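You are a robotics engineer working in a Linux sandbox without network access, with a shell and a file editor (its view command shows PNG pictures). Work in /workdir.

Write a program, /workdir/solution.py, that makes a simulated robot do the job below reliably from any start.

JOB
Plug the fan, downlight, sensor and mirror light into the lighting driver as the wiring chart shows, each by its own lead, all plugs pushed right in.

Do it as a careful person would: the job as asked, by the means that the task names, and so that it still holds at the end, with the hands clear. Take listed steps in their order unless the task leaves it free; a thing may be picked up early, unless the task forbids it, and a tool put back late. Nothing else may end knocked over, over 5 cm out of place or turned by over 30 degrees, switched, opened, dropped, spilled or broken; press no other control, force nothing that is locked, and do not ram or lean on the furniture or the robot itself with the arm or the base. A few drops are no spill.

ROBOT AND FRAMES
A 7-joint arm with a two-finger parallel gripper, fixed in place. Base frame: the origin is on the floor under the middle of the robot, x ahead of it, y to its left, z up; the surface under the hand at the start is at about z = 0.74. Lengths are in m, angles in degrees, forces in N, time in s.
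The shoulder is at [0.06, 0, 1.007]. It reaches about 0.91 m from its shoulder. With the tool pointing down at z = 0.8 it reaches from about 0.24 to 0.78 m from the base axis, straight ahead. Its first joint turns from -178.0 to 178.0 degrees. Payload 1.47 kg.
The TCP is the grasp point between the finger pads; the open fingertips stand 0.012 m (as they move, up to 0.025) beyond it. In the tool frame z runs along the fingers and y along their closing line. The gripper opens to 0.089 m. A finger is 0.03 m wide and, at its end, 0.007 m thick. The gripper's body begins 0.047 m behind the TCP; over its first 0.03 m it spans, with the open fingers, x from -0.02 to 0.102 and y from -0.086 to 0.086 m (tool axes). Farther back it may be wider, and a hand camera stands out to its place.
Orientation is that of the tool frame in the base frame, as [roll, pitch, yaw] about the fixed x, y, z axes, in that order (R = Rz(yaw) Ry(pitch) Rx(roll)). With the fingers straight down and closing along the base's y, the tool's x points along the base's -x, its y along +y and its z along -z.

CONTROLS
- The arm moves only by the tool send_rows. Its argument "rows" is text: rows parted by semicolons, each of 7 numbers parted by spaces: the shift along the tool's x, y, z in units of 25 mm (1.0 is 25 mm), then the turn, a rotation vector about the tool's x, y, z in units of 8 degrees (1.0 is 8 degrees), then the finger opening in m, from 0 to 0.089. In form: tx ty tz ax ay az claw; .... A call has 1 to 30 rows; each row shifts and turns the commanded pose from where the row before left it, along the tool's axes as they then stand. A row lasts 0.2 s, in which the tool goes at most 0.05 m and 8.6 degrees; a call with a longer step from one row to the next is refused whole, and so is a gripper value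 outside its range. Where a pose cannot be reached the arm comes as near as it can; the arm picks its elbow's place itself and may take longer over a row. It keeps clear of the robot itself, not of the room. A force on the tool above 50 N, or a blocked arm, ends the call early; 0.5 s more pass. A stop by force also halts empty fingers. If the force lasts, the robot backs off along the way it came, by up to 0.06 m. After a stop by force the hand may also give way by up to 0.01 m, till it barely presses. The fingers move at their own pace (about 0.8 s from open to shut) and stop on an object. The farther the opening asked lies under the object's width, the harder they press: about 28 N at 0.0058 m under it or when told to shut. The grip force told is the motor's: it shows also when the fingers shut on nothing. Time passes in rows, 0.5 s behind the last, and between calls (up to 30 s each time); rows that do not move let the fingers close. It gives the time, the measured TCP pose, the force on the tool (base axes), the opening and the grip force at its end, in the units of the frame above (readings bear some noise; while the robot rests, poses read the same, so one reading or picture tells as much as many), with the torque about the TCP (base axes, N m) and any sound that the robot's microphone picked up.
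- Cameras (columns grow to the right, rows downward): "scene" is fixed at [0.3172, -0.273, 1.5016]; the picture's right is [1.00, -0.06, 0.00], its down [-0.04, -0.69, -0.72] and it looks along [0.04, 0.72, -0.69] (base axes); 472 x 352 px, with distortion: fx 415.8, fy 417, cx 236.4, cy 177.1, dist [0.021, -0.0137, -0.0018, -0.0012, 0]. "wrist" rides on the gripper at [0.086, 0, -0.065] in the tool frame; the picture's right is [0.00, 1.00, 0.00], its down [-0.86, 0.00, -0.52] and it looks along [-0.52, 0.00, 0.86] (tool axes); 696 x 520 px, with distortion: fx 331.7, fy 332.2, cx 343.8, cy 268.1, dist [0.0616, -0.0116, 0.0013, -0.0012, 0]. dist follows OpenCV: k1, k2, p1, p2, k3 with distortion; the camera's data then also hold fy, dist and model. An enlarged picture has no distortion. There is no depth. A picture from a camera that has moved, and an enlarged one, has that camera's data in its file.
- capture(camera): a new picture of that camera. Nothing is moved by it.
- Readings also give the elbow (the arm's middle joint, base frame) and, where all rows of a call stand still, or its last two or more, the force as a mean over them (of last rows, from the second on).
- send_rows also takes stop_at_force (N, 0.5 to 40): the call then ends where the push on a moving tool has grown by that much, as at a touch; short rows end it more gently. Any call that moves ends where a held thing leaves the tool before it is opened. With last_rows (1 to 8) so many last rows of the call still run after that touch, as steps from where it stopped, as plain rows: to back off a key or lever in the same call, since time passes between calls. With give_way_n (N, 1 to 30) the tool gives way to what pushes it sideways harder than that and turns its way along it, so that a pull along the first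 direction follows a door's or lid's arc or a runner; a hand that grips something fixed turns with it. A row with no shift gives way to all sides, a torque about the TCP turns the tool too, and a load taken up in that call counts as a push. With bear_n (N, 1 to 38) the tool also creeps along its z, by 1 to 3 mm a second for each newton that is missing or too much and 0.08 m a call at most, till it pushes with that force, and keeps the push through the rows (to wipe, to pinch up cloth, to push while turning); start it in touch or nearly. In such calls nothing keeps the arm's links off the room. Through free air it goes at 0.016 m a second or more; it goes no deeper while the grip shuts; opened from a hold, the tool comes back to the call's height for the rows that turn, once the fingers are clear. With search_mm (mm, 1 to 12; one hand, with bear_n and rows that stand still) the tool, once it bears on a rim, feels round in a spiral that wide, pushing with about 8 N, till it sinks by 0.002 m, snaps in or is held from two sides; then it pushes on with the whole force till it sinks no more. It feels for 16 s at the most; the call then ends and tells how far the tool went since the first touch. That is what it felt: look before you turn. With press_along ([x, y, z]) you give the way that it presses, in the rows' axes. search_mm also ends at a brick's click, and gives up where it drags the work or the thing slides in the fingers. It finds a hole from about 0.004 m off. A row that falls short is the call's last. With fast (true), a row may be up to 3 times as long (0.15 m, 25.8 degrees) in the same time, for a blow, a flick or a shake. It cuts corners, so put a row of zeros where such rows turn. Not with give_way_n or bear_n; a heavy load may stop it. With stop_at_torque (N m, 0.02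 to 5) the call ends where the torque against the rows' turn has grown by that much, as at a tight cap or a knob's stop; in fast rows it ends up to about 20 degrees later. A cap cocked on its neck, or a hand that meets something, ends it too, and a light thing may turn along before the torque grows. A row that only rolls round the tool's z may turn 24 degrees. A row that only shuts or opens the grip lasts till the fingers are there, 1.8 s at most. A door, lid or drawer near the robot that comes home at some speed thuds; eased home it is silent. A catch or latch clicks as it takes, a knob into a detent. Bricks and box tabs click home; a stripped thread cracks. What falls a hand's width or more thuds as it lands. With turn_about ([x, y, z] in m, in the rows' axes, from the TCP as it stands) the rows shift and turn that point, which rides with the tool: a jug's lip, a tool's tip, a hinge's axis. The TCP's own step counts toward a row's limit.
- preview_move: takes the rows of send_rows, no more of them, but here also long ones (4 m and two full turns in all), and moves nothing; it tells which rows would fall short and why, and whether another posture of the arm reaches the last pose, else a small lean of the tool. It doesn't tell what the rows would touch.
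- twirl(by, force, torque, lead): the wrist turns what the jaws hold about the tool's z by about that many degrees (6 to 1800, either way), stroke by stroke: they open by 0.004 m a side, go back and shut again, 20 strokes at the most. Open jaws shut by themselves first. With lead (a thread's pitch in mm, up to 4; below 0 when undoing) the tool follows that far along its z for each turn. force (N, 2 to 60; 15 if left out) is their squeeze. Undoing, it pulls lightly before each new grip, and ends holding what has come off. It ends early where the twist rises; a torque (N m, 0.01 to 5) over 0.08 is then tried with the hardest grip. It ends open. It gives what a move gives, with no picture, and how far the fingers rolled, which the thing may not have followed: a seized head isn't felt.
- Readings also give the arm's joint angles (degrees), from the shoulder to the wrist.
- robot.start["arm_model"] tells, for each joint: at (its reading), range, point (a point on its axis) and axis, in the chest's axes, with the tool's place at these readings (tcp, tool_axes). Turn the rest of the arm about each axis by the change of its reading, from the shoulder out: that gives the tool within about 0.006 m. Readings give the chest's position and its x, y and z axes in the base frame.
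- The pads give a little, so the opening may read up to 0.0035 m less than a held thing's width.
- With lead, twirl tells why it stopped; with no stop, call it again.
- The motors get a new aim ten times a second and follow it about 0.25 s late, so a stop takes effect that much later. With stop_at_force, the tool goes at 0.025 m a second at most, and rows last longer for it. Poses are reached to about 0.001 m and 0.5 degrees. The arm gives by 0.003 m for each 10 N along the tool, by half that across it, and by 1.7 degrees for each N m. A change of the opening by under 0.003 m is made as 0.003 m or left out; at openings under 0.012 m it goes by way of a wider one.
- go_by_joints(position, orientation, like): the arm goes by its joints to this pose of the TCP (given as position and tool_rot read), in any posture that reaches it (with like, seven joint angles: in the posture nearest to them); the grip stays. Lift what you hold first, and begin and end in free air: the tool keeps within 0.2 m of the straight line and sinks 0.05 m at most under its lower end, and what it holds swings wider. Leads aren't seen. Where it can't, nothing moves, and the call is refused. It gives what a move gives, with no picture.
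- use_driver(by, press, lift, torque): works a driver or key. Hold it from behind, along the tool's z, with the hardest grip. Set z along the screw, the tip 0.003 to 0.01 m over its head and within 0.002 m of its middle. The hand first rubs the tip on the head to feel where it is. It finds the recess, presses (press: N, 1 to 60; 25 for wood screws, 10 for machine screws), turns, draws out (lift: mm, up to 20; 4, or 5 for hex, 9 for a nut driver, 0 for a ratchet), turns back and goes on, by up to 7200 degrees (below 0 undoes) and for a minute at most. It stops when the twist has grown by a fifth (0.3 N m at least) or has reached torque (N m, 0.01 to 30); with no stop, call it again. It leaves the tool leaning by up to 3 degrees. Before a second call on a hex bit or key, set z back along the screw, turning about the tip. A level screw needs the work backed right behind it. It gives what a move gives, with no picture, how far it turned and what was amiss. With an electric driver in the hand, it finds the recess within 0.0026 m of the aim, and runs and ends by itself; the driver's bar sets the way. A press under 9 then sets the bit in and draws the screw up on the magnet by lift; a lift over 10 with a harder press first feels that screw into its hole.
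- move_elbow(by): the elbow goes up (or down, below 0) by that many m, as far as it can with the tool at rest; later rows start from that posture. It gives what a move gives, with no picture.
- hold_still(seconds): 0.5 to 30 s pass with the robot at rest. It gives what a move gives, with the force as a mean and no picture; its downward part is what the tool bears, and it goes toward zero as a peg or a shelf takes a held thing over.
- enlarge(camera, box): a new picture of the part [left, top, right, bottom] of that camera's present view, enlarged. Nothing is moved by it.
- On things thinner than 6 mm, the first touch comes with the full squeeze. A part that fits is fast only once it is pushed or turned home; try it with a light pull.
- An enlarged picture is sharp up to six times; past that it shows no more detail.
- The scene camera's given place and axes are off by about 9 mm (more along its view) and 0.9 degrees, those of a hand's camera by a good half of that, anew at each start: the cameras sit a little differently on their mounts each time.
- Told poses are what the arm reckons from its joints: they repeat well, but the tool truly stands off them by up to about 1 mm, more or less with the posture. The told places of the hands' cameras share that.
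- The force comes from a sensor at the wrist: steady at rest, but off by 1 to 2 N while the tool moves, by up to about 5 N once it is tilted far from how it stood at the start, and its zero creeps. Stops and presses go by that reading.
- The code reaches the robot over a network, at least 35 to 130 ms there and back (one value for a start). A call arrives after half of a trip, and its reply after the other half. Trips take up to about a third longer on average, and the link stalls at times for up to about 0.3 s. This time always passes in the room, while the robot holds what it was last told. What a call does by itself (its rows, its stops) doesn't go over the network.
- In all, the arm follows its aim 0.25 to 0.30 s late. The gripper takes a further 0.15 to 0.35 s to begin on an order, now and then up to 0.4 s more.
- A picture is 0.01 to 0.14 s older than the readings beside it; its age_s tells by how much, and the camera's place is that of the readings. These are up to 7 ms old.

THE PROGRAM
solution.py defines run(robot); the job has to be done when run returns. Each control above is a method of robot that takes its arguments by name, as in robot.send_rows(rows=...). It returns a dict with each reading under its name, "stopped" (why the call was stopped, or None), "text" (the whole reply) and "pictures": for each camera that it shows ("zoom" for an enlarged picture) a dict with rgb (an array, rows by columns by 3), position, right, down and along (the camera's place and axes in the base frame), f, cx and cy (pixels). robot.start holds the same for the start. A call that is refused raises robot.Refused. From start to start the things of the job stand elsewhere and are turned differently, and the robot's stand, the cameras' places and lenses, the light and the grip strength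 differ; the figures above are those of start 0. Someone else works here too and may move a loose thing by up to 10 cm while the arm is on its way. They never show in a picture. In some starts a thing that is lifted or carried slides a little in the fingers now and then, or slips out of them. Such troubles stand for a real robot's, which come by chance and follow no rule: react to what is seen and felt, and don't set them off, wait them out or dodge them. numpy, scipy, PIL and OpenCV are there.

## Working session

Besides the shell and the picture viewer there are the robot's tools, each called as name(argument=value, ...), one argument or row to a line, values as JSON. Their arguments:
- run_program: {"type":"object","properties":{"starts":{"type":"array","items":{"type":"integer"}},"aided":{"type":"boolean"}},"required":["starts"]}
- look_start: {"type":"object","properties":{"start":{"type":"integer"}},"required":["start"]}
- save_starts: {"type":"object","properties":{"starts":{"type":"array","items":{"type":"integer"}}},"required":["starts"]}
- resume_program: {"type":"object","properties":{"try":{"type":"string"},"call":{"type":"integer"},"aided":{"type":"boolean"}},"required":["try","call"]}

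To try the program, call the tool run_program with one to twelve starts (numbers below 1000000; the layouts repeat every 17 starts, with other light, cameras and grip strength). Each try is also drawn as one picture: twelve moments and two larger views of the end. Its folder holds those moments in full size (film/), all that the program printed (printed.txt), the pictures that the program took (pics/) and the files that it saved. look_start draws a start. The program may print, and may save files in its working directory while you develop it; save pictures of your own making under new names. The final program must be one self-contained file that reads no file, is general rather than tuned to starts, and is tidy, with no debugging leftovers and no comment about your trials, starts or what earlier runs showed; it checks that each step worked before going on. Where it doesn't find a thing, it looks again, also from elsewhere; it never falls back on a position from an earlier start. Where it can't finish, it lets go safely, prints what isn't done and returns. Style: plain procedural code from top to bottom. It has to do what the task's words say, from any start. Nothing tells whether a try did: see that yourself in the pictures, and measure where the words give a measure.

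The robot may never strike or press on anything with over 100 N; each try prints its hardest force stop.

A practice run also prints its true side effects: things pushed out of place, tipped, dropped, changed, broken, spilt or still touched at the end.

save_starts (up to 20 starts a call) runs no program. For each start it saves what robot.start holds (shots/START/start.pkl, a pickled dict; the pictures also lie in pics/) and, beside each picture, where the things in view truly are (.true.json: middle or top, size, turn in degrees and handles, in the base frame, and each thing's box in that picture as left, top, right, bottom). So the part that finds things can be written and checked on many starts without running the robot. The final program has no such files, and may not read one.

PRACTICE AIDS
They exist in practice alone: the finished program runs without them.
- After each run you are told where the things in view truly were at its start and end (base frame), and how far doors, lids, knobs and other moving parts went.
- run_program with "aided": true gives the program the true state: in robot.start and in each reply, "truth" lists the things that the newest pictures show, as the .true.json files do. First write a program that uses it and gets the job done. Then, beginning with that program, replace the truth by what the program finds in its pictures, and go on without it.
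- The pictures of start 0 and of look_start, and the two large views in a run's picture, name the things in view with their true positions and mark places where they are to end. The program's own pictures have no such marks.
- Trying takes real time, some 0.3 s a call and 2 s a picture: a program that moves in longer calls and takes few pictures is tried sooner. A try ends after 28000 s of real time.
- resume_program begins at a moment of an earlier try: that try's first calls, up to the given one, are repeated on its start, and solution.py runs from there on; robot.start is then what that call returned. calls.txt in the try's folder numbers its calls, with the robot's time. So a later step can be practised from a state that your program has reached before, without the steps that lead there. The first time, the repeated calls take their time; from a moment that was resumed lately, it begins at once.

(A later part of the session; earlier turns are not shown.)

run_program(
  starts=[7,5,8,12,4,16],
  aided=true,
)

```text
start 7: the program ran to its end; ended at 931 s after 743 calls; force stops 0; side effects: none; picture: runs/014_start7/film.png
truly, at the start (base frame, m): blue lead middle [0.427, 0.327, 0.743]; blue plug middle [0.342, 0.446, 0.747], turned 14.0 degrees; blue plug middle [0.38, 0.467, 0.747], turned 95.0 degrees; yellow lead middle [0.133, 0.482, 0.743]; yellow plug middle [0.242, 0.383, 0.747], turned -141.0 degrees; yellow plug middle [0.266, 0.42, 0.747], turned -132.0 degrees; red lead middle [0.199, 0.616, 0.743]; red plug middle [0.297, 0.507, 0.747], turned 47.0 degrees; red plug middle [0.325, 0.541, 0.747], turned 84.0 degrees; green lead middle [0.453, 0.183, 0.743]; green plug middle [0.355, 0.294, 0.747], turned 169.0 degrees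; green plug middle [0.39, 0.314, 0.747], turned -76.0 degrees
truly, at the end (base frame, m): blue lead middle [0.217, 0.515, 0.755]; blue plug middle [0.275, 0.657, 0.776], turned 130.0 degrees; blue plug middle [0.354, 0.579, 0.776], turned 82.0 degrees; yellow lead middle [0.364, 0.374, 0.754]; yellow plug middle [0.53, 0.403, 0.775], turned -122.0 degrees; yellow plug middle [0.386, 0.545, 0.776], turned -25.0 degrees; red lead middle [0.277, 0.389, 0.75]; red plug middle [0.419, 0.513, 0.776], turned -71.0 degrees; red plug middle [0.216, 0.517, 0.748], turned 69.0 degrees; green lead middle [0.449, 0.3, 0.753]; green plug middle [0.451, 0.481, 0.776], turned 109.0 degrees; green plug middle [0.632, 0.301, 0.775], turned 129.0 degrees
Not done: the red lead isn't plugged into its fitting.

start 5: the program ran to its end; ended at 547 s after 339 calls; force stops 0; side effects: none; picture: runs/014_start5/film.png
truly, at the start (base frame, m): blue lead middle [0.48, -0.071, 0.743]; blue plug middle [0.411, 0.051, 0.747], turned 166.0 degrees; blue plug middle [0.447, 0.075, 0.747], turned 108.0 degrees; yellow lead middle [0.304, 0.372, 0.743]; yellow plug middle [0.338, 0.229, 0.747], turned -158.0 degrees; yellow plug middle [0.379, 0.245, 0.747], turned 68.0 degrees; red lead middle [0.468, 0.292, 0.743]; red plug middle [0.456, 0.151, 0.747], turned 60.0 degrees; red plug middle [0.499, 0.146, 0.747], turned 90.0 degrees; green lead middle [0.378, -0.012, 0.743]; green plug middle [0.338, 0.13, 0.747], turned -113.0 degrees; green plug middle [0.382, 0.136, 0.747], turned -164.0 degrees
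truly, at the end (base frame, m): blue lead middle [0.407, 0.161, 0.762]; blue plug middle [0.51, 0.269, 0.776], turned 17.0 degrees; blue plug middle [0.51, 0.159, 0.776], turned 25.0 degrees; yellow lead middle [0.386, 0.048, 0.754]; yellow plug middle [0.509, -0.09, 0.775], turned 125.0 degrees; yellow plug middle [0.51, 0.113, 0.776], turned -162.0 degrees; red lead middle [0.397, 0.243, 0.755]; red plug middle [0.51, 0.067, 0.776], turned 174.0 degrees; red plug middle [0.51, 0.415, 0.776], turned 98.0 degrees; green lead middle [0.433, -0.127, 0.765]; green plug middle [0.51, 0.021, 0.776], turned -18.0 degrees; green plug middle [0.51, -0.235, 0.776], turned -25.0 degrees
All eight plugs are in, as the chart shows.

start 8: the program ran to its end; ended at 504 s after 520 calls; force stops 0; side effects: none; picture: runs/014_start8/film.png
truly, at the start (base frame, m): blue lead middle [0.577, 0.145, 0.743]; blue plug middle [0.479, 0.253, 0.747], turned -30.0 degrees; blue plug middle [0.512, 0.279, 0.747], turned 116.0 degrees; yellow lead middle [0.167, 0.446, 0.745]; yellow plug middle [0.243, 0.314, 0.747], turned 95.0 degrees; yellow plug middle [0.259, 0.344, 0.747], turned -64.0 degrees; red lead middle [0.223, 0.437, 0.743]; red plug middle [0.343, 0.356, 0.747], turned 154.0 degrees; red plug middle [0.364, 0.392, 0.747], turned 126.0 degrees; green lead middle [0.546, 0.121, 0.744]; green plug middle [0.416, 0.185, 0.747], turned -49.0 degrees; green plug middle [0.436, 0.222, 0.747], turned -78.0 degrees
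truly, at the end (base frame, m): blue lead middle [0.341, 0.354, 0.752]; blue plug middle [0.311, 0.551, 0.776], turned 141.0 degrees; blue plug middle [0.466, 0.39, 0.747], turned -120.0 degrees; yellow lead middle [0.164, 0.434, 0.743]; yellow plug middle [0.243, 0.314, 0.747], turned -48.0 degrees; yellow plug middle [0.265, 0.326, 0.747], turned 8.0 degrees; red lead middle [0.283, 0.49, 0.765]; red plug middle [0.452, 0.407, 0.776], turned 67.0 degrees; red plug middle [0.208, 0.654, 0.776], turned -127.0 degrees; green lead middle [0.47, 0.167, 0.743]; green plug middle [0.362, 0.273, 0.747], turned -108.0 degrees; green plug middle [0.38, 0.275, 0.747], turned 176.0 degrees; wiring chart middle [0.537, 0.688, 0.873], turned -50.0 degrees
Not done: the blue lead isn't plugged into the driver.
Not done: the yellow lead isn't plugged into the driver.
Not done: the yellow lead isn't plugged into its fitting.
Not done: the green lead isn't plugged into the driver.
Not done: the green lead isn't plugged into its fitting.

start 12: the program ran to its end; ended at 625 s after 370 calls; force stops 0; side effects: none; picture: runs/014_start12/film.png
truly, at the start (base frame, m): blue lead middle [0.522, 0.106, 0.743]; blue plug middle [0.438, 0.227, 0.747], turned -20.0 degrees; blue plug middle [0.477, 0.247, 0.747], turned -43.0 degrees; yellow lead middle [0.184, 0.401, 0.743]; yellow plug middle [0.257, 0.273, 0.747], turned -133.0 degrees; yellow plug middle [0.292, 0.3, 0.747], turned 60.0 degrees; red lead middle [0.175, 0.563, 0.743]; red plug middle [0.247, 0.435, 0.747], turned 35.0 degrees; red plug middle [0.282, 0.462, 0.747], turned 71.0 degrees; green lead middle [0.419, 0.012, 0.734]; green plug middle [0.378, 0.153, 0.747], turned -28.0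 degrees; green plug middle [0.422, 0.159, 0.747], turned -10.0 degrees
truly, at the end (base frame, m): blue lead middle [0.219, 0.371, 0.753]; blue plug middle [0.275, 0.516, 0.775], turned 129.0 degrees; blue plug middle [0.353, 0.437, 0.775], turned 38.0 degrees; yellow lead middle [0.36, 0.239, 0.754]; yellow plug middle [0.53, 0.262, 0.776], turned -164.0 degrees; yellow plug middle [0.386, 0.405, 0.776], turned -109.0 degrees; red lead middle [0.218, 0.418, 0.754]; red plug middle [0.419, 0.373, 0.776], turned -139.0 degrees; red plug middle [0.173, 0.619, 0.776], turned -171.0 degrees; green lead middle [0.45, 0.159, 0.754]; green plug middle [0.452, 0.34, 0.776], turned 24.0 degrees; green plug middle [0.632, 0.159, 0.776], turned -28.0 degrees
All eight plugs are in, as the chart shows.

start 4: the program ran to its end; ended at 951 s after 588 calls; force stops 0; side effects: none; picture: runs/014_start4/film.png
truly, at the start (base frame, m): blue lead middle [0.603, 0.293, 0.744]; blue plug middle [0.496, 0.387, 0.747], turned 133.0 degrees; blue plug middle [0.525, 0.419, 0.747], turned 152.0 degrees; yellow lead middle [0.181, 0.583, 0.744]; yellow plug middle [0.22, 0.441, 0.747], turned 75.0 degrees; yellow plug middle [0.258, 0.459, 0.747], turned -65.0 degrees; red lead middle [0.174, 0.55, 0.744]; red plug middle [0.302, 0.48, 0.747], turned 160.0 degrees; red plug middle [0.32, 0.52, 0.747], turned -15.0 degrees; green lead middle [0.564, 0.25, 0.743]; green plug middle [0.437, 0.325, 0.747], turned -71.0 degrees; green plug middle [0.465, 0.359, 0.747], turned -122.0 degrees
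truly, at the end (base frame, m): blue lead middle [0.209, 0.522, 0.755]; blue plug middle [0.275, 0.657, 0.776], turned 132.0 degrees; blue plug middle [0.354, 0.579, 0.776], turned 82.0 degrees; yellow lead middle [0.36, 0.463, 0.766]; yellow plug middle [0.386, 0.547, 0.776], turned -114.0 degrees; yellow plug middle [0.39, 0.375, 0.748], turned 13.0 degrees; red lead middle [0.279, 0.559, 0.756]; red plug middle [0.419, 0.514, 0.776], turned -117.0 degrees; red plug middle [0.173, 0.758, 0.776], turned 147.0 degrees; green lead middle [0.452, 0.299, 0.754]; green plug middle [0.451, 0.481, 0.776], turned 44.0 degrees; green plug middle [0.632, 0.301, 0.776], turned 44.0 degrees
Not done: the yellow lead isn't plugged into its fitting.

start 16: the program ran to its end; ended at 727 s after 565 calls; force stops 0; side effects: none; picture: runs/014_start16/film.png
truly, at the start (base frame, m): blue lead middle [0.45, -0.13, 0.745]; blue plug middle [0.473, 0.015, 0.747], turned -67.0 degrees; blue plug middle [0.514, 0.003, 0.747], turned 4.0 degrees; yellow lead middle [0.426, 0.232, 0.745]; yellow plug middle [0.388, 0.093, 0.747], turned 56.0 degrees; yellow plug middle [0.431, 0.086, 0.747], turned 30.0 degrees; red lead middle [0.401, 0.325, 0.743]; red plug middle [0.441, 0.184, 0.747], turned -9.0 degrees; red plug middle [0.481, 0.202, 0.747], turned 113.0 degrees; green lead middle [0.421, -0.131, 0.744]; green plug middle [0.312, -0.032, 0.747], turned -91.0 degrees; green plug middle [0.348, -0.004, 0.747], turned -139.0 degrees; wiring chart middle [0.802, 0.155, 0.873], turned -89.0 degrees
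truly, at the end (base frame, m): blue lead middle [0.46, 0.262, 0.763]; blue plug middle [0.336, 0.357, 0.747], turned 58.0 degrees; blue plug middle [0.375, 0.089, 0.751], turned 128.0 degrees; yellow lead middle [0.373, 0.019, 0.757]; yellow plug middle [0.51, -0.09, 0.776], turned -157.0 degrees; yellow plug middle [0.509, 0.113, 0.775], turned 153.0 degrees; red lead middle [0.4, 0.244, 0.753]; red plug middle [0.51, 0.067, 0.776], turned -170.0 degrees; red plug middle [0.51, 0.415, 0.776], turned 108.0 degrees; green lead middle [0.335, 0.122, 0.748]; green plug middle [0.225, 0.096, 0.702], turned -2.0 degrees; green plug middle [0.225, 0.115, 0.67], turned -6.0 degrees
Not done: the blue lead isn't plugged into the driver.
Not done: the blue lead isn't plugged into its fitting.
Not done: the green lead isn't plugged into the driver.
Not done: the green lead isn't plugged into its fitting.
```

```bash
cd /workdir; wc -l src/*.py; cat src/00_head.py src/10_camera.py src/15_colour.py src/20_motion.py
```

```text
   61 src/00_head.py
   90 src/10_camera.py
   30 src/15_colour.py
  101 src/20_motion.py
   47 src/30_driver.py
   77 src/31_sockets.py
   72 src/40_chart.py
   29 src/45_survey.py
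  186 src/50_leads.py
  155 src/60_grasp.py
  179 src/70_act.py
   77 src/80_plan.py
   24 src/90_run.py
 1128 total
"""Wire four fittings to the lighting driver, each by the lead that the wiring chart names.

Most of the work is done in the row's frame: its origin is on the table under the middle of the driver's
front, x points into the sockets, y to the left along the row of boxes, and z up. A plug is held from
above with its pin along the tool's -x, so that the hand camera looks over it at the socket.
"""
import itertools

import cv2
import numpy as np
from scipy import ndimage
from scipy.optimize import least_squares, linear_sum_assignment
from scipy.sparse.csgraph import dijkstra
from scipy.spatial import cKDTree
from scipy.spatial.transform import Rotation

# The robot and the parts (m).
TABLE_Z = 0.74
TABLE_FRONT = -0.264
SHOULDER = np.array([0.06, 0.0, 1.007])
WIDE_OPEN = 0.089
AJAR = 0.024
FINGERTIP = 0.025                       # beyond the TCP, with the fingers nearly shut
BOX_HEIGHT = 0.070
CARRY_HEIGHT = 0.10
TRAVEL_HEIGHT = 0.15
DRAG_LIFT = 0.02
TOUCH_FORCE, SNAG_FORCE, PUSH_FORCE = 4, 6, 24
MOST_STEPS = 18
SOCKET_HEIGHT = 0.036
SOCKET_RADIUS = 0.0036
DRIVER_TOP = (0.095, 0.185)
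DRIVER_LABEL = (0.041, 0.100)
PLUG_HALF = np.array([0.015, 0.007, 0.007])
PLUG_ROUNDING = 0.003
PIN_LENGTH = 0.010
CABLE_WIDTH = 0.004
LEAD_LENGTH = 0.56

# What a pixel shows. A lead's hue is log(red / green) and log(blue / green), less those of the table.
BLUE, YELLOW, RED, GREEN, DARK, BARE, HIDDEN = range(7)
NAMES = {BLUE: "blue", YELLOW: "yellow", RED: "red", GREEN: "green"}
HUES = {BLUE: (-0.63, 0.85), YELLOW: (0.03, -0.92), RED: (0.87, 0.14), GREEN: (-0.85, -0.17)}
DIMMEST = {BLUE: 0.30, YELLOW: 0.55, RED: 0.42, GREEN: 0.27}        # anything dimmer is its glow or its reflection

BASE_FRAME = (np.zeros(3), np.eye(3))
FINGERS_DOWN = np.diag([-1.0, 1.0, -1.0])



# Where the hand camera stands to measure the sockets: x, y, z, and the tool's heading and pitch.
SOCKET_VIEWS = ((-0.09, 0.36, 0.19, -55, 0), (-0.16, 0.28, 0.15, 10, 25), (-0.14, 0.22, 0.18, 30, 5),
                (-0.16, 0.12, 0.15, 0, 25), (-0.16, -0.02, 0.15, -10, 25), (-0.09, 0.0, 0.19, -65, 0),
                (-0.16, -0.15, 0.15, -20, 25), (-0.16, -0.28, 0.15, -25, 25), (-0.10, -0.22, 0.19, -70, 0))

# The hand as blocks, each from some height over the fingertips on: that height, its least and greatest tool x,
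# and how far it stands out beyond a finger's pad.
FINGER_WIDTH, FINGER_END = 0.030, 0.007
HAND = ((0.0, -0.015, 0.015, 0.007), (0.016, -0.015, 0.015, 0.014), (0.043, -0.017, 0.017, 0.021),
        (0.051, -0.019, 0.019, 0.027), (0.057, -0.020, 0.020, 0.033), (0.062, -0.020, 0.020, 0.043),
        (0.066, -0.020, 0.020, 0.051), (0.071, -0.022, 0.103, 0.040), (0.095, -0.040, 0.103, 0.051))
# ---------------------------------------------------------------- camera geometry

def unit(v):
    v = np.asarray(v, float)
    return v / np.maximum(np.linalg.norm(v, axis=-1, keepdims=True), 1e-12)


def level(heading):
    """The level unit vector of a heading in degrees."""
    return np.array([np.cos(np.radians(heading)), np.sin(np.radians(heading)), 0.0])


def bearing(v):
    return float(np.degrees(np.arctan2(v[1], v[0])))


def wrap(angle):
    return (angle + 180.0) % 360.0 - 180.0


def as_view(picture, frame, mount):
    """A picture with its camera put into the given frame and corrected by the mount's error."""
    origin, basis = frame
    axes = np.array([picture["right"], picture["down"], picture["along"]], float)
    left, _, right = np.linalg.svd(axes)
    axes = left @ right @ basis
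    eye = (np.asarray(picture["position"], float) - origin) @ basis + mount[:3] @ axes
    return {"told": picture, "rgb": np.asarray(picture["rgb"])[..., :3], "eye": eye,
            "axes": Rotation.from_rotvec(mount[3:]).as_matrix() @ axes,
            "focus": np.array([picture["f"], picture.get("fy", picture["f"])], float),
            "centre": np.array([picture["cx"], picture["cy"]], float),
            "dist": np.asarray(picture.get("dist", np.zeros(5)), float)}


def distort(xy, dist):
    k1, k2, p1, p2, k3 = dist
    x, y = xy[..., 0], xy[..., 1]
    r2 = x * x + y * y
    gain = 1 + r2 * (k1 + r2 * (k2 + r2 * k3))
    return np.stack([x * gain + 2 * p1 * x * y + p2 * (r2 + 2 * x * x),
                     y * gain + 2 * p2 * x * y + p1 * (r2 + 2 * y * y)], -1)


def project(view, points):
    """The pixels of points; those behind or far beside the camera land outside the picture."""
    local = (np.asarray(points, float) - view["eye"]) @ view["axes"].T
    xy = local[..., :2] / np.maximum(local[..., 2:], 1e-6)
    far = (xy ** 2).sum(-1, keepdims=True) > 2.5
    return np.where(far, -1000.0, distort(np.where(far, 0.0, xy), view["dist"]) * view["focus"] + view["centre"])


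def rays(view, pixels):
    seen = (np.asarray(pixels, float) - view["centre"]) / view["focus"]
    xy = seen
    for _ in range(8):
        xy = xy + seen - distort(xy, view["dist"])
    return unit(np.concatenate([xy, np.ones_like(xy[..., :1])], -1) @ view["axes"])


def on_plane(view, pixels, axis, value):
    """Where the pixels' rays meet the plane on which the given coordinate has the given value."""
    ray = rays(view, pixels)
    return view["eye"] + ray * ((value - view["eye"][axis]) / ray[..., axis])[..., None]


def grid(corner, across, down, columns, rows):
    """The points of a flat grid, as an array of rows by columns by 3."""
    i, j = np.meshgrid(np.arange(columns), np.arange(rows))
    return np.asarray(corner, float) + i[..., None] * np.asarray(across) + j[..., None] * np.asarray(down)


def sample(view, image, points):
    """The image's values at the points, and which of the points are in the picture."""
    uv = project(view, points).astype(np.float32)
    height, width = image.shape[:2]
    inside = (uv[..., 0] >= 0) & (uv[..., 1] >= 0) & (uv[..., 0] <= width - 1) & (uv[..., 1] <= height - 1)
    if image.ndim == 3:
        return cv2.remap(image, uv[..., 0], uv[..., 1], cv2.INTER_LINEAR), inside
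    return ndimage.map_coordinates(image, [uv[..., 1], uv[..., 0]], np.float32, order=1), inside


def grey(view):
    return view["rgb"].astype(np.float32).mean(2)


def disc(diameter):
    size = max(1, int(round(diameter))) | 1
    return cv2.getStructuringElement(cv2.MORPH_ELLIPSE, (size, size))


def chroma(rgb):
    """log(red / green) and log(blue / green): the same in light and shade."""
    smooth = cv2.GaussianBlur(rgb.astype(np.float32), (0, 0), 0.8) + 4
    return np.log(smooth[..., [0, 2]] / smooth[..., 1:2])


def colours_in(job, view):
    """The picture with each pixel marked as a lead's colour, as DARK, or as BARE."""
    if "colours" not in view:
        tint = chroma(view["rgb"]) - job["table_colour"]
        brightness = cv2.GaussianBlur(view["rgb"].max(2).astype(np.float32), (0, 0), 0.8)
        brightness /= np.percentile(brightness, 70)
        marks = np.where(brightness < 0.33, DARK, BARE).astype(np.uint8)
        for colour, hue in HUES.items():
            hue = np.array(hue, np.float32) / np.dot(hue, hue)
            toward, aside = tint @ hue, np.abs(tint[..., 0] * hue[1] - tint[..., 1] * hue[0])
            marks[(toward > 0.5) & (aside < 0.45 * toward) & (brightness > DIMMEST[colour])] = colour
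        view["colours"] = marks
    return view["colours"]


def colours_at(job, view, points, marks=None):
    """The marks of the points in the hand camera's picture; HIDDEN outside it and behind the fingers."""
    marks = colours_in(job, view) if marks is None else marks
    uv = np.rint(project(view, points)).astype(int)
    inside = ((uv >= 0) & (uv < marks.shape[::-1])).all(-1)
    local = (points - view["eye"]) @ view["axes"].T
    across, down = local[..., 0] / local[..., 2], local[..., 1] / local[..., 2]
    seen = inside & ((down < 0.19) | (np.abs(across) > 0.07 + 0.8 * down))
    return np.where(seen, marks[uv[..., 1] * seen, uv[..., 0] * seen], HIDDEN).astype(np.uint8)
# ---------------------------------------------------------------- moving and looking

def tool_axes(heading, pitch=0.0, roll=0.0):
    """The tool's axes: its -x has that heading, pitch swings the fingers ahead, roll swings them to the left."""
    return Rotation.from_euler("ZXY", [heading, roll, -pitch], degrees=True).as_matrix() @ FINGERS_DOWN


def azimuth(job, point):
    """The heading from the shoulder to a point."""
    origin, basis = job["frame"]
    return bearing(np.asarray(point) - (SHOULDER - origin) @ basis)


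def tool_pose(job):
    """The TCP and the tool's heading, pitch and roll. The heading counts the wrist's whole turns."""
    origin, basis = job["frame"]
    reading = job["reading"]
    position = (np.array(reading["position"], float) - origin) @ basis
    axes = basis.T @ Rotation.from_euler("xyz", reading["tool_rot"], degrees=True).as_matrix()
    heading, roll, pitch = Rotation.from_matrix(axes @ FINGERS_DOWN).as_euler("ZXY", degrees=True)
    by_wrist = azimuth(job, position) - 180.0 - reading["joint angles"][6]
    return position, np.array([by_wrist + wrap(heading - by_wrist), -pitch, roll])


def rows_between(job, start, end, step, turn_step):
    """The rows of a straight move from one position and set of angles to another."""
    shift, turn = np.subtract(end[0], start[0]), np.subtract(end[1], start[1])
    count = int(np.ceil(max(np.linalg.norm(shift) / step, np.abs(turn).sum() / turn_step, 1.0)))
    axes = [tool_axes(*(start[1] + turn * k / count)) for k in range(count + 1)]
    return [[*(shift / count @ a / 0.025), *(Rotation.from_matrix(a.T @ b).as_rotvec(degrees=True) / 8.0), job["claw"]]
            for a, b in zip(axes, axes[1:])]


def as_text(rows):
    return "; ".join(" ".join(f"{value:.5f}" for value in row) for row in rows)


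def send(job, rows, **options):
    job["reading"] = job["robot"].send_rows(rows=as_text(rows), **options)
    job["heard"] += str(job["reading"].get("heard", ""))
    return job["reading"]


def move(job, position, angles=None, step=0.04, **options):
    """Go in a straight line to a position and to a heading, pitch and roll. Tells whether the tool got there."""
    start = tool_pose(job)
    angles = start[1] if angles is None else angles
    rows = rows_between(job, start, (position, angles), step, 8.0)
    for first in range(0, len(rows), 30):
        reading = send(job, rows[first:first + 30], **options)
        if reading["stopped"] or "out of reach" in reading["text"]:
            break
    reached, reached_angles = tool_pose(job)
    say_move(job, position, angles, options)
    return (not reading["stopped"] and np.linalg.norm(reached - position) < 0.004
            and np.abs(reached_angles - angles).max() < 3.0)


def within_reach(job, poses):
    """Whether the arm could go through these poses from where it stands."""
    poses = [tool_pose(job)] + list(poses)
    rows = [row for a, b in zip(poses, poses[1:]) for row in rows_between(job, a, b, 0.25, 45.0)]
    return "short" not in job["robot"].preview_move(rows=as_text(rows))["text"]


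def set_claw(job, opening):
    """Open or shut the fingers; gives the width that they came to."""
    job["claw"] = opening
    return send(job, [[0, 0, 0, 0, 0, 0, opening]])["grip_width"]


def look(job, camera="wrist", box=None):
    if box is None:
        picture = job["robot"].capture(camera=camera)["pictures"][camera]
    else:
        picture = job["robot"].enlarge(camera=camera, box=[int(v) for v in box])["pictures"]["zoom"]
    return as_view(picture, job["frame"], job["mount"] if camera == "wrist" else np.zeros(6))


def look_from(job, eye, angles):
    """Put the hand camera at that place, with the tool at those angles, and take a picture."""
    move(job, np.asarray(eye, float) - tool_axes(*angles) @ job["eye"], angles)
    return look(job)




def close_up(job, view, target, size):
    """The part of the hand camera's view that shows that much around the target, enlarged."""
    height, width = view["rgb"].shape[:2]
    half = np.array([width / height, 1.0]) * view["focus"][0] * size / 2 / np.linalg.norm(target - view["eye"])
    half = np.minimum(half, [width / 2, height / 2])
    middle = np.clip(project(view, target), half, [width, height] - half)
    return look(job, box=[*(middle - half), *(middle + half)])


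def look_at(job, target, eye):
    """A picture from that place, with the target clear of the fingers."""
    heading = min(azimuth(job, target) - 10.0, 0.0)
    pitch = 0.7 * np.degrees(np.arctan2(np.subtract(target, eye) @ level(heading), eye[2] - target[2])) - 12.0
    return look_from(job, eye, (heading, pitch, 0.0))
```

```bash
cd /workdir; cat src/50_leads.py
```

```text
# ---------------------------------------------------------------- the leads and their plugs

def plug_axes(angles):
    """A plug's axes, x toward its pin, from its heading, its pin's rise and its roll in degrees."""
    return Rotation.from_euler("ZYX", [angles[0], -angles[1], angles[2]], degrees=True).as_matrix()


def table_map(job, views, points):
    """The marks of a flat grid of points, each from the view that sees it most nearly from above."""
    marks, nearest = np.full(points.shape[:2], HIDDEN, np.uint8), np.full(points.shape[:2], np.inf)
    for view in views:
        shown = colours_in(job, view).copy()
        for socket in job["sockets"]:
            if socket["plugged"]:
                corners = socket["at"] + np.array(list(itertools.product((0.0, -0.032), (-0.009, 0.009), (-0.009, 0.009))))
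                cv2.fillConvexPoly(shown, cv2.convexHull(np.int32(project(view, corners))), DARK)
        seen = colours_at(job, view, points, shown)
        seen[(points[..., 0] > 0.002) & (np.abs(points[..., 1]) < DRIVER_TOP[1] / 2 + 0.01)] = HIDDEN
        distance = np.where(seen == HIDDEN, np.inf, np.linalg.norm(points - view["eye"], axis=-1))
        marks, nearest = np.where(distance < nearest, seen, marks), np.minimum(distance, nearest)
    return marks


def plugs_on_map(marks, points, colour):
    """The middles and headings (either way round) of the patches of that colour that are too wide for cable."""
    step = np.linalg.norm(points[0, 1] - points[0, 0])
    own = np.uint8(marks == colour)
    crossed = cv2.morphologyEx(own, cv2.MORPH_CLOSE, disc(0.009 / step)) & (marks < DARK)
    count, patches = cv2.connectedComponents(cv2.morphologyEx(own | crossed, cv2.MORPH_OPEN, disc(0.011 / step)))
    plugs = []
    for k in range(1, count):
        patch = points[patches == k]
        middle = patch.mean(0)
        if (own[patches == k]).sum() * step ** 2 > 0.00017:
            plugs.append((len(patch), middle, bearing(np.linalg.svd(patch - middle, full_matrices=False)[2][0])))
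    return [plug[1:] for plug in sorted(plugs, key=lambda plug: -plug[0])]


def outline(view, at, angles):
    """Points evenly spread along the outline of a plug's body, as the camera sees it."""
    axes, sight = plug_axes(angles), unit(at - view["eye"])
    first = unit(np.cross(sight, axes[:, 0] + 0.01 * axes[:, 1]))
    turn = np.linspace(0, 2 * np.pi, 97)[:, None] + 0.01
    normals = np.cos(turn) * first + np.sin(turn) * np.cross(sight, first)
    for _ in range(2):
        rim = at + np.tanh(40 * normals @ axes) * (PLUG_HALF - PLUG_ROUNDING) @ axes.T + PLUG_ROUNDING * normals
        seen = unit(rim - view["eye"])
        normals = unit(normals - seen * (normals * seen).sum(-1, keepdims=True))
    pixels = project(view, rim)
    along = np.concatenate([[0], np.cumsum(np.linalg.norm(np.diff(pixels, axis=0), axis=1))])
    even = np.linspace(0, along[-1], 60, endpoint=False)
    return np.stack([np.interp(even, along, pixels[:, k]) for k in (0, 1)], -1)


def edge_distances(job, view, colour, at):
    """For each pixel, how far it lies outside that colour's edge, in mm at the plug."""
    marks = colours_in(job, view)
    scale = 1000 * np.linalg.norm(at - view["eye"]) / view["focus"][0]
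    own = cv2.morphologyEx(np.uint8(marks == colour), cv2.MORPH_CLOSE, disc(2.0 / scale))
    own = cv2.morphologyEx(own, cv2.MORPH_OPEN, disc(4.5 / scale))
    outside, inside = (cv2.distanceTransform(mask, cv2.DIST_L2, cv2.DIST_MASK_PRECISE) for mask in (1 - own, own))
    return cv2.GaussianBlur(np.minimum(outside, 1000) - inside + own - 0.5, (0, 0), 0.7) * scale


def fit_plug(job, views, colour, at, angles):
    """Fit a plug's body to that colour's edges in the views. Its "fit" is the share of its outline that lies on them."""
    edges = [edge_distances(job, view, colour, at) for view in views]

    def misses(x):
        return np.concatenate([ndimage.map_coordinates(edge, outline(view, x[:3], x[3:]).T[::-1], order=1, mode="nearest")
                               for view, edge in zip(views, edges)])

    x = np.concatenate([at, angles])
    for tolerance in (2.0, 0.4):
        x = least_squares(lambda x: np.append(misses(x), x[4:] / 60), x, x_scale=[0.001] * 3 + [3.0] * 3,
                          loss="cauchy", f_scale=tolerance, max_nfev=25).x
    return {"colour": colour, "at": x[:3], "angles": x[3:], "fit": np.mean(np.abs(misses(x)) < 1.0)}


def turn_pin_ahead(job, views, plug):
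    """Turn the plug's angles round if its black boot and its cable lie ahead of it."""
    axes, votes = plug_axes(plug["angles"]), 0.0
    for side in (1, -1):
        boot, cable = (plug["at"] + grid([side * start, -0.002, 0], [side * 0.001, 0, 0], [0, 0.001, 0], 7, 5) @ axes.T
                       for start in (0.017, 0.028))
        for view in views:
            votes += side * (np.mean(colours_at(job, view, boot) == DARK) + np.mean(colours_at(job, view, cable) == plug["colour"]))
    if votes > 0:
        plug["angles"] = np.array([plug["angles"][0] + 180, -plug["angles"][1], -plug["angles"][2]])
    plug["angles"][0] = wrap(plug["angles"][0])
    plug["votes"] = abs(votes) / len(views)


def lead_points(job, views, middle, reach):
    """The leads near there, at the heights on which the views agree, as rows of x, y, z and colour."""
    step = 0.0015
    across = np.arange(-reach, reach, step)
    points = np.stack(np.meshgrid(middle[0] + across, middle[1] + across, np.arange(-0.0085, 0.07, step)), -1)
    seen = np.stack([colours_at(job, view, points) for view in views])
    found = []
    for colour in HUES:
        agreed = ((seen == colour) | (seen == HIDDEN)).all(0) & ((seen == colour).sum(0) >= 2) & (points[..., 0] < 0)
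        support = ndimage.gaussian_filter(agreed.astype(np.float32), (1.7, 1.7, 1.3))
        best = points[agreed & (support == support.max(2, keepdims=True)) & (support > 0.06)]
        found.append(np.column_stack([best, np.full(len(best), colour)]))
    return np.concatenate(found)


def seat(socket):
    """Where the middle of a plug's body is when it is right in."""
    return socket["at"] - [PLUG_HALF[0], 0, 0]


def look_over_table(job):
    """Map the table in front of the boxes, and see whether the plugs that were put in are still right in."""
    views = [look_at(job, np.array([-0.19, y, 0.0]), np.array([-0.2, y, 0.38]))
             for y in np.array([0.24, 0.0, -0.24]) * (1 if tool_pose(job)[0][1] > 0 else -1)]
    for socket in job["sockets"]:
        nose = grid(socket["at"] + [-0.0045, -0.002, PLUG_HALF[2]], [-0.001, 0, 0], [0, 0.002, 0], 2, 3)
        marks = np.array([colours_at(job, view, nose) for view in views])
        if socket["plugged"] and np.sum(marks < DARK) < np.sum((marks == DARK) | (marks == BARE)):
            socket["plugged"], socket["doubted"] = False, True
            say("doubted", socket["at"] * 1000)
    points = grid([0.04, 0.55, PLUG_HALF[2]], [0, -0.001, 0], [-0.001, 0, 0], 1100, 345)
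    job["map"] = table_map(job, views, points), points
    note(job, "map", views=[v["told"] for v in views], marks=job["map"][0])


def mapped_points(job):
    """The leads on the map, as rows of x, y, z and colour."""
    marks, points = (part[::2, ::2] for part in job["map"])
    return np.column_stack([points[marks < DARK], marks[marks < DARK]])


def look_closely(job, spot):
    """Three views of a spot, the last from nearly straight above, and the same three enlarged."""
    side = 0.1 if tool_pose(job)[0][1] > spot[1] else -0.1
    eyes = ([spot[0] - 0.11, spot[1] + side, 0.19], [spot[0] - 0.11, spot[1] - side, 0.19], [min(spot[0], -0.05), spot[1], 0.23])
    views, enlarged = [], []
    for eye in eyes:
        views.append(look_at(job, spot, np.array(eye)))
        enlarged.append(close_up(job, views[-1], spot, 0.08))
    return views, enlarged


def measure_plug(job, views, enlarged, colour, spot):
    """The pose of that colour's plug at the spot; None if there is none or it can't be made out."""
    points = grid(spot + [0.04, 0.04, 0], [0, -0.001, 0], [-0.001, 0, 0], 80, 80)
    patches = plugs_on_map(table_map(job, views[-1:], points), points, colour)
    if not patches:
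        return None
    middle, heading = min(patches, key=lambda patch: np.linalg.norm(patch[0] - spot))
    for rise, swing in ((0.0, 0), (0.01, 0), (0.0, 90), (0.022, 0)):
        plug = fit_plug(job, enlarged, colour, middle + [0, 0, rise], [heading + swing, 0, 0])
        if plug["fit"] > 0.6:
            turn_pin_ahead(job, views, plug)
            say("   raw", plug["at"] * 1000, plug["angles"], round(plug["fit"], 2), round(plug["votes"], 2))
            if plug["at"][2] < PLUG_HALF[2] + 0.0013 and abs(plug["angles"][1]) < 6:
                plug["at"][2], plug["angles"][1] = PLUG_HALF[2], 0.0
            return plug
    return None


def along_cable(points, source):
    """How far along their lead the points are from the one next to the source."""
    tree = cKDTree(points[:, :2])
    return dijkstra(tree.sparse_distance_matrix(tree, 0.015), indices=tree.query(source[:2])[1])


def cable_holds(points, colour, source):
    """Places on that colour's cable, in order from the source on, each with the lead points that aren't part of it."""
    own = np.flatnonzero(points[:, 3] == colour)
    if len(own) < 10:
        return
    cable = points[own, :3]
    distances = along_cable(cable, source)
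    for distance in np.arange(0.012, 0.3, 0.006):
        near = np.abs(distances - distance) < 0.008
        if near.sum() < 8:
            continue
        near &= np.linalg.norm(cable - cable[np.abs(distances - distance).argmin()], axis=1) < 0.014
        middle = np.median(cable[near], 0)
        back = unit((distances[near].mean() - distances[near]) @ (cable[near] - middle) * [1, 1, 0])
        if near.sum() >= 8 and np.abs(np.cross(cable[near] - middle, back)[:, 2]).max() < 0.005:
            itself = own[(np.abs(distances - distance) < 0.03) & (np.abs(np.cross(cable - middle, back)[:, 2]) < 0.008)]
            yield {"at": middle, "angles": np.array([bearing(back), 0, 0]), "distance": distance}, np.delete(points, itself, 0)[:, :3]
```

```bash
cd /workdir; cat src/60_grasp.py
```

```text
# ---------------------------------------------------------------- choosing a grip

def box_points(middle):
    """Points near there on the front and top of the row of boxes, and on the fans, domes and tubes that stand on them."""
    plain = [(0.0, z) for z in np.arange(0, 0.071, 0.005)] + [(x, 0.071) for x in np.arange(0, 0.1, 0.005)]
    tall = ([(x, 0.080) for x in np.arange(0.008, 0.03, 0.005)] + [(0.032, z) for z in np.arange(0.08, 0.118, 0.005)]
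            + [(x, 0.117) for x in np.arange(0.032, 0.1, 0.005)])
    return np.array([(x, y, z) for y in np.arange(middle[1] - 0.13, middle[1] + 0.13, 0.005)
                     for x, z in plain + (tall if abs(y) > DRIVER_TOP[1] / 2 + 0.03 else [])])


def hand_gaps(position, angles, opening, points):
    """How far each point is from the hand, which is taken as solid between its fingers; below 0 inside it."""
    local = (points - position) @ tool_axes(*angles)
    x, y, up = local[:, 0], np.abs(local[:, 1]) - opening / 2, FINGERTIP - local[:, 2]
    gaps = np.full(len(points), np.inf)
    for above, front, back, side in HAND:
        outside = np.stack([np.maximum(front - x, x - back), y - side, above - up])
        gaps = np.minimum(gaps, np.linalg.norm(np.maximum(outside, 0), axis=0) + np.minimum(outside.max(0), 0))
    return gaps


def clear_of_boxes(start, end):
    """Whether the hand keeps off the boxes on a straight move from one pose to another."""
    return all(hand_gaps(position, angles, AJAR, box_points(position)).min() > 0.001
               for position, angles in zip(np.linspace(start[0], end[0], 6)[1:], np.linspace(start[1], end[1], 6)[1:]))


def wrist_strain(job, position, angles):
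    """By how many degrees the last joint would be past its end if the elbow didn't give way."""
    return max(0.0, abs(angles[0] - azimuth(job, position) + 180.0) - 175.0)


def grip_choices(leans, rolls, backs, openings, floors):
    """All grips with these leans and rolls of the hand, shifts toward the cable, openings and fingertip heights.

    The turn is the hand's heading less the plug's: at -180 the camera is on the pin's side."""
    return [{"turn": turn, "lean": lean, "roll": roll, "back": back, "opening": opening, "floor": floor,
             "cost": abs(lean) / 12 + abs(roll) / 8 + (turn == -180) + abs(back - backs[0]) * 100 + (openings[0] - opening) * 100}
            for turn, lean, roll, back, opening, floor in itertools.product((0, -180, -360), leans, rolls, backs, openings, floors)]


def place_grip(thing, grip):
    """The grip's TCP and angles on a thing, and how far the fingertips then pass the thing's middle."""
    flip = -1 if grip["turn"] == -180 else 1
    angles = np.array([thing["angles"][0] + grip["turn"], flip * grip["lean"], flip * grip["roll"]], float)
    axes = tool_axes(*angles)
    droop = FINGER_WIDTH / 2 * abs(axes[2, 0]) + (grip["opening"] / 2 + FINGER_END) * abs(axes[2, 1])
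    beyond = min(0.006, (thing["at"][2] - grip["floor"] - droop) / -axes[2, 2])
    position = thing["at"] - plug_axes(thing["angles"])[:, 0] * grip["back"] + axes[:, 2] * (beyond - FINGERTIP)
    return {**grip, "position": position, "angles": angles, "beyond": beyond}


def clear_grips(job, thing, obstacles, choices, least_beyond):
    """Those of the grips on a thing that keep the hand off the boxes and the other leads, the best first."""
    boxes, grips = box_points(thing["at"]), []
    obstacles = obstacles[np.linalg.norm(obstacles[:, :2] - thing["at"][:2], axis=1) < 0.07]
    for grip in (place_grip(thing, choice) for choice in choices):
        pose = grip["position"], grip["angles"]
        if grip["beyond"] < least_beyond or wrist_strain(job, *pose) > 55:
            continue
        raised = obstacles[obstacles[:, 2] > grip["floor"] - 0.0005]
        touch = np.clip(0.0025 - hand_gaps(*pose, grip["opening"], raised), 0, None).sum() / 0.03
        if touch < 1 and hand_gaps(*pose, grip["opening"], boxes).min() > 0.002:
            grip["touch"] = touch
            grip["cost"] += 3 * touch + 200 * max(0.0, 0.005 - grip["beyond"]) + wrist_strain(job, *pose) / 30
            grips.append(grip)
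    return sorted(grips, key=lambda grip: grip["cost"])


def other_than(plug, points):
    """The lead points that aren't the plug's own body or the start of its own cable."""
    local = (points[:, :3] - plug["at"]) @ plug_axes([*plug["angles"][:2], 0])
    own = (points[:, 3] == plug["colour"]) & (np.abs(local[:, 0] + 0.012) < 0.033) & (np.abs(local[:, 1]) < 0.0115)
    return points[~own, :3]


def hover(grip):
    return grip["position"] - 0.075 * tool_axes(*grip["angles"])[:, 2], grip["angles"]


def can_carry(job, grip, position, angles):
    """Whether the arm can get into a grip, and from there over to a pose."""
    return within_reach(job, [hover(grip), (grip["position"], grip["angles"]), hover(grip),
                              (position + [-0.03, 0, 0.045], angles), (position, angles)])


def seated_pose(plug, grip, socket, roll):
    """The TCP and angles at which the held plug is right in the socket, rolled by that much about its pin."""
    aim = Rotation.from_euler("x", roll, degrees=True).as_matrix() @ plug_axes([*plug["angles"][:2], grip["roll"]]).T
    heading, roll, pitch = Rotation.from_matrix(aim @ tool_axes(*grip["angles"]) @ FINGERS_DOWN).as_euler("ZXY", degrees=True)
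    return seat(socket) + aim @ (grip["position"] - plug["at"]), np.array([grip["turn"] + wrap(heading - grip["turn"]), -pitch, roll])


def grip_for_plugging(job, plug, points, socket):
    """A grip in which the plug can be picked up and pushed into the socket; None if there is none."""
    choices = grip_choices((0, 10, 20), (0, 8, -8, 15, -15), (0.007, 0.003, 0.012), (AJAR, 0.02), (0.001, 0.0048))
    boxes, plans, postures = box_points(socket["at"]), [], set()
    for grip in clear_grips(job, plug, other_than(plug, points), choices, 0.0005):
        for roll in (0,) if socket["is_port"] else (0, 15, -15):
            posture, seated = (grip["turn"], grip["lean"], grip["roll"], roll), seated_pose(plug, grip, socket, roll)
            if posture not in postures and wrist_strain(job, *seated) < 55 and hand_gaps(*seated, AJAR, boxes).min() > 0.002:
                postures.add(posture)
                plans.append((grip["cost"] + abs(roll) / 10 + wrist_strain(job, *seated) / 30, {**grip, "socket_roll": roll}, seated))
    for _, grip, seated in sorted(plans, key=lambda plan: plan[0])[:30]:
        if can_carry(job, grip, seated[0] + [0.008, 0, 0], seated[1]):
            return grip
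    return None


def free_spots(job, colour, spot):
    """Places to lay down the plug that now lies at the spot: roomy, near it, and within its lead's length."""
    points = mapped_points(job)
    own = np.flatnonzero(points[:, 3] == colour)
    others = np.delete(points, own[along_cable(points[own], spot) < 0.16], 0) if len(own) else points
    spots = grid([-0.08, 0.33, PLUG_HALF[2]], [0, -0.015, 0], [-0.015, 0, 0], 45, 9).reshape(-1, 3)
    for socket in job["wiring"][colour]:
        if socket["plugged"]:
            spots = spots[np.linalg.norm(spots - socket["at"], axis=1) < 0.38]
    room = cKDTree(others[:, :2]).query(spots[:, :2])[0]
    return spots, 0.2 * np.linalg.norm(spots - spot, axis=1) - np.minimum(room, 0.04)


def laying_pose(thing, grip, spot, turn):
    """The TCP and angles that lay the held thing down at a spot, turned by that much."""
    swing = Rotation.from_euler("z", turn, degrees=True).as_matrix()
    return spot + swing @ (grip["position"] - thing["at"]), grip["angles"] + [turn, 0, 0]


def where_to_lay(job, plug, grip):
    """The pose in which to lay a gripped plug down in the open, if possible turned toward the boxes."""
    spots, costs = free_spots(job, plug["colour"], plug["at"])
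    toward_boxes = -float(np.clip(plug["angles"][0], -60, 60))
    for k, turn in itertools.product(np.argsort(costs)[:12], (toward_boxes, 0.0)):
        position, angles = laying_pose(plug, grip, spots[k], turn)
        if clear_of_boxes((position + [0, 0, 0.05], angles), (position, angles)) and can_carry(job, grip, position, angles):
            return position, angles
    return None


def where_to_drag(job, colour, spot, hold, grip):
    """The pose to which to drag a hold on the cable so that the plug at the spot follows it into the open."""
    spots, costs = free_spots(job, colour, spot)
    pulls = unit((spots - spot) * [1, 1, 0])
    turns = wrap(np.degrees(np.arctan2(pulls[:, 1], pulls[:, 0])) - hold["angles"][0] - 180)
    ends = spots + pulls * hold["distance"]
    costs = costs + np.abs(turns) * 0.0002 + np.maximum(0.05 - np.linalg.norm(spots - spot, axis=1), 0)
    costs[(ends[:, 0] > -0.04) | (ends[:, 0] < TABLE_FRONT + 0.01)] += 1
    for k in np.argsort(costs)[:25]:
        position, angles = laying_pose(hold, grip, ends[k], float(np.clip(turns[k], -60, 60)))
        lift = np.array([0, 0, DRAG_LIFT])
        if (clear_of_boxes((grip["position"] + lift, grip["angles"]), (position + lift, angles))
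                and clear_of_boxes((position + lift, angles), (position, angles)) and can_carry(job, grip, position, angles)):
            return position, angles
    return None
```

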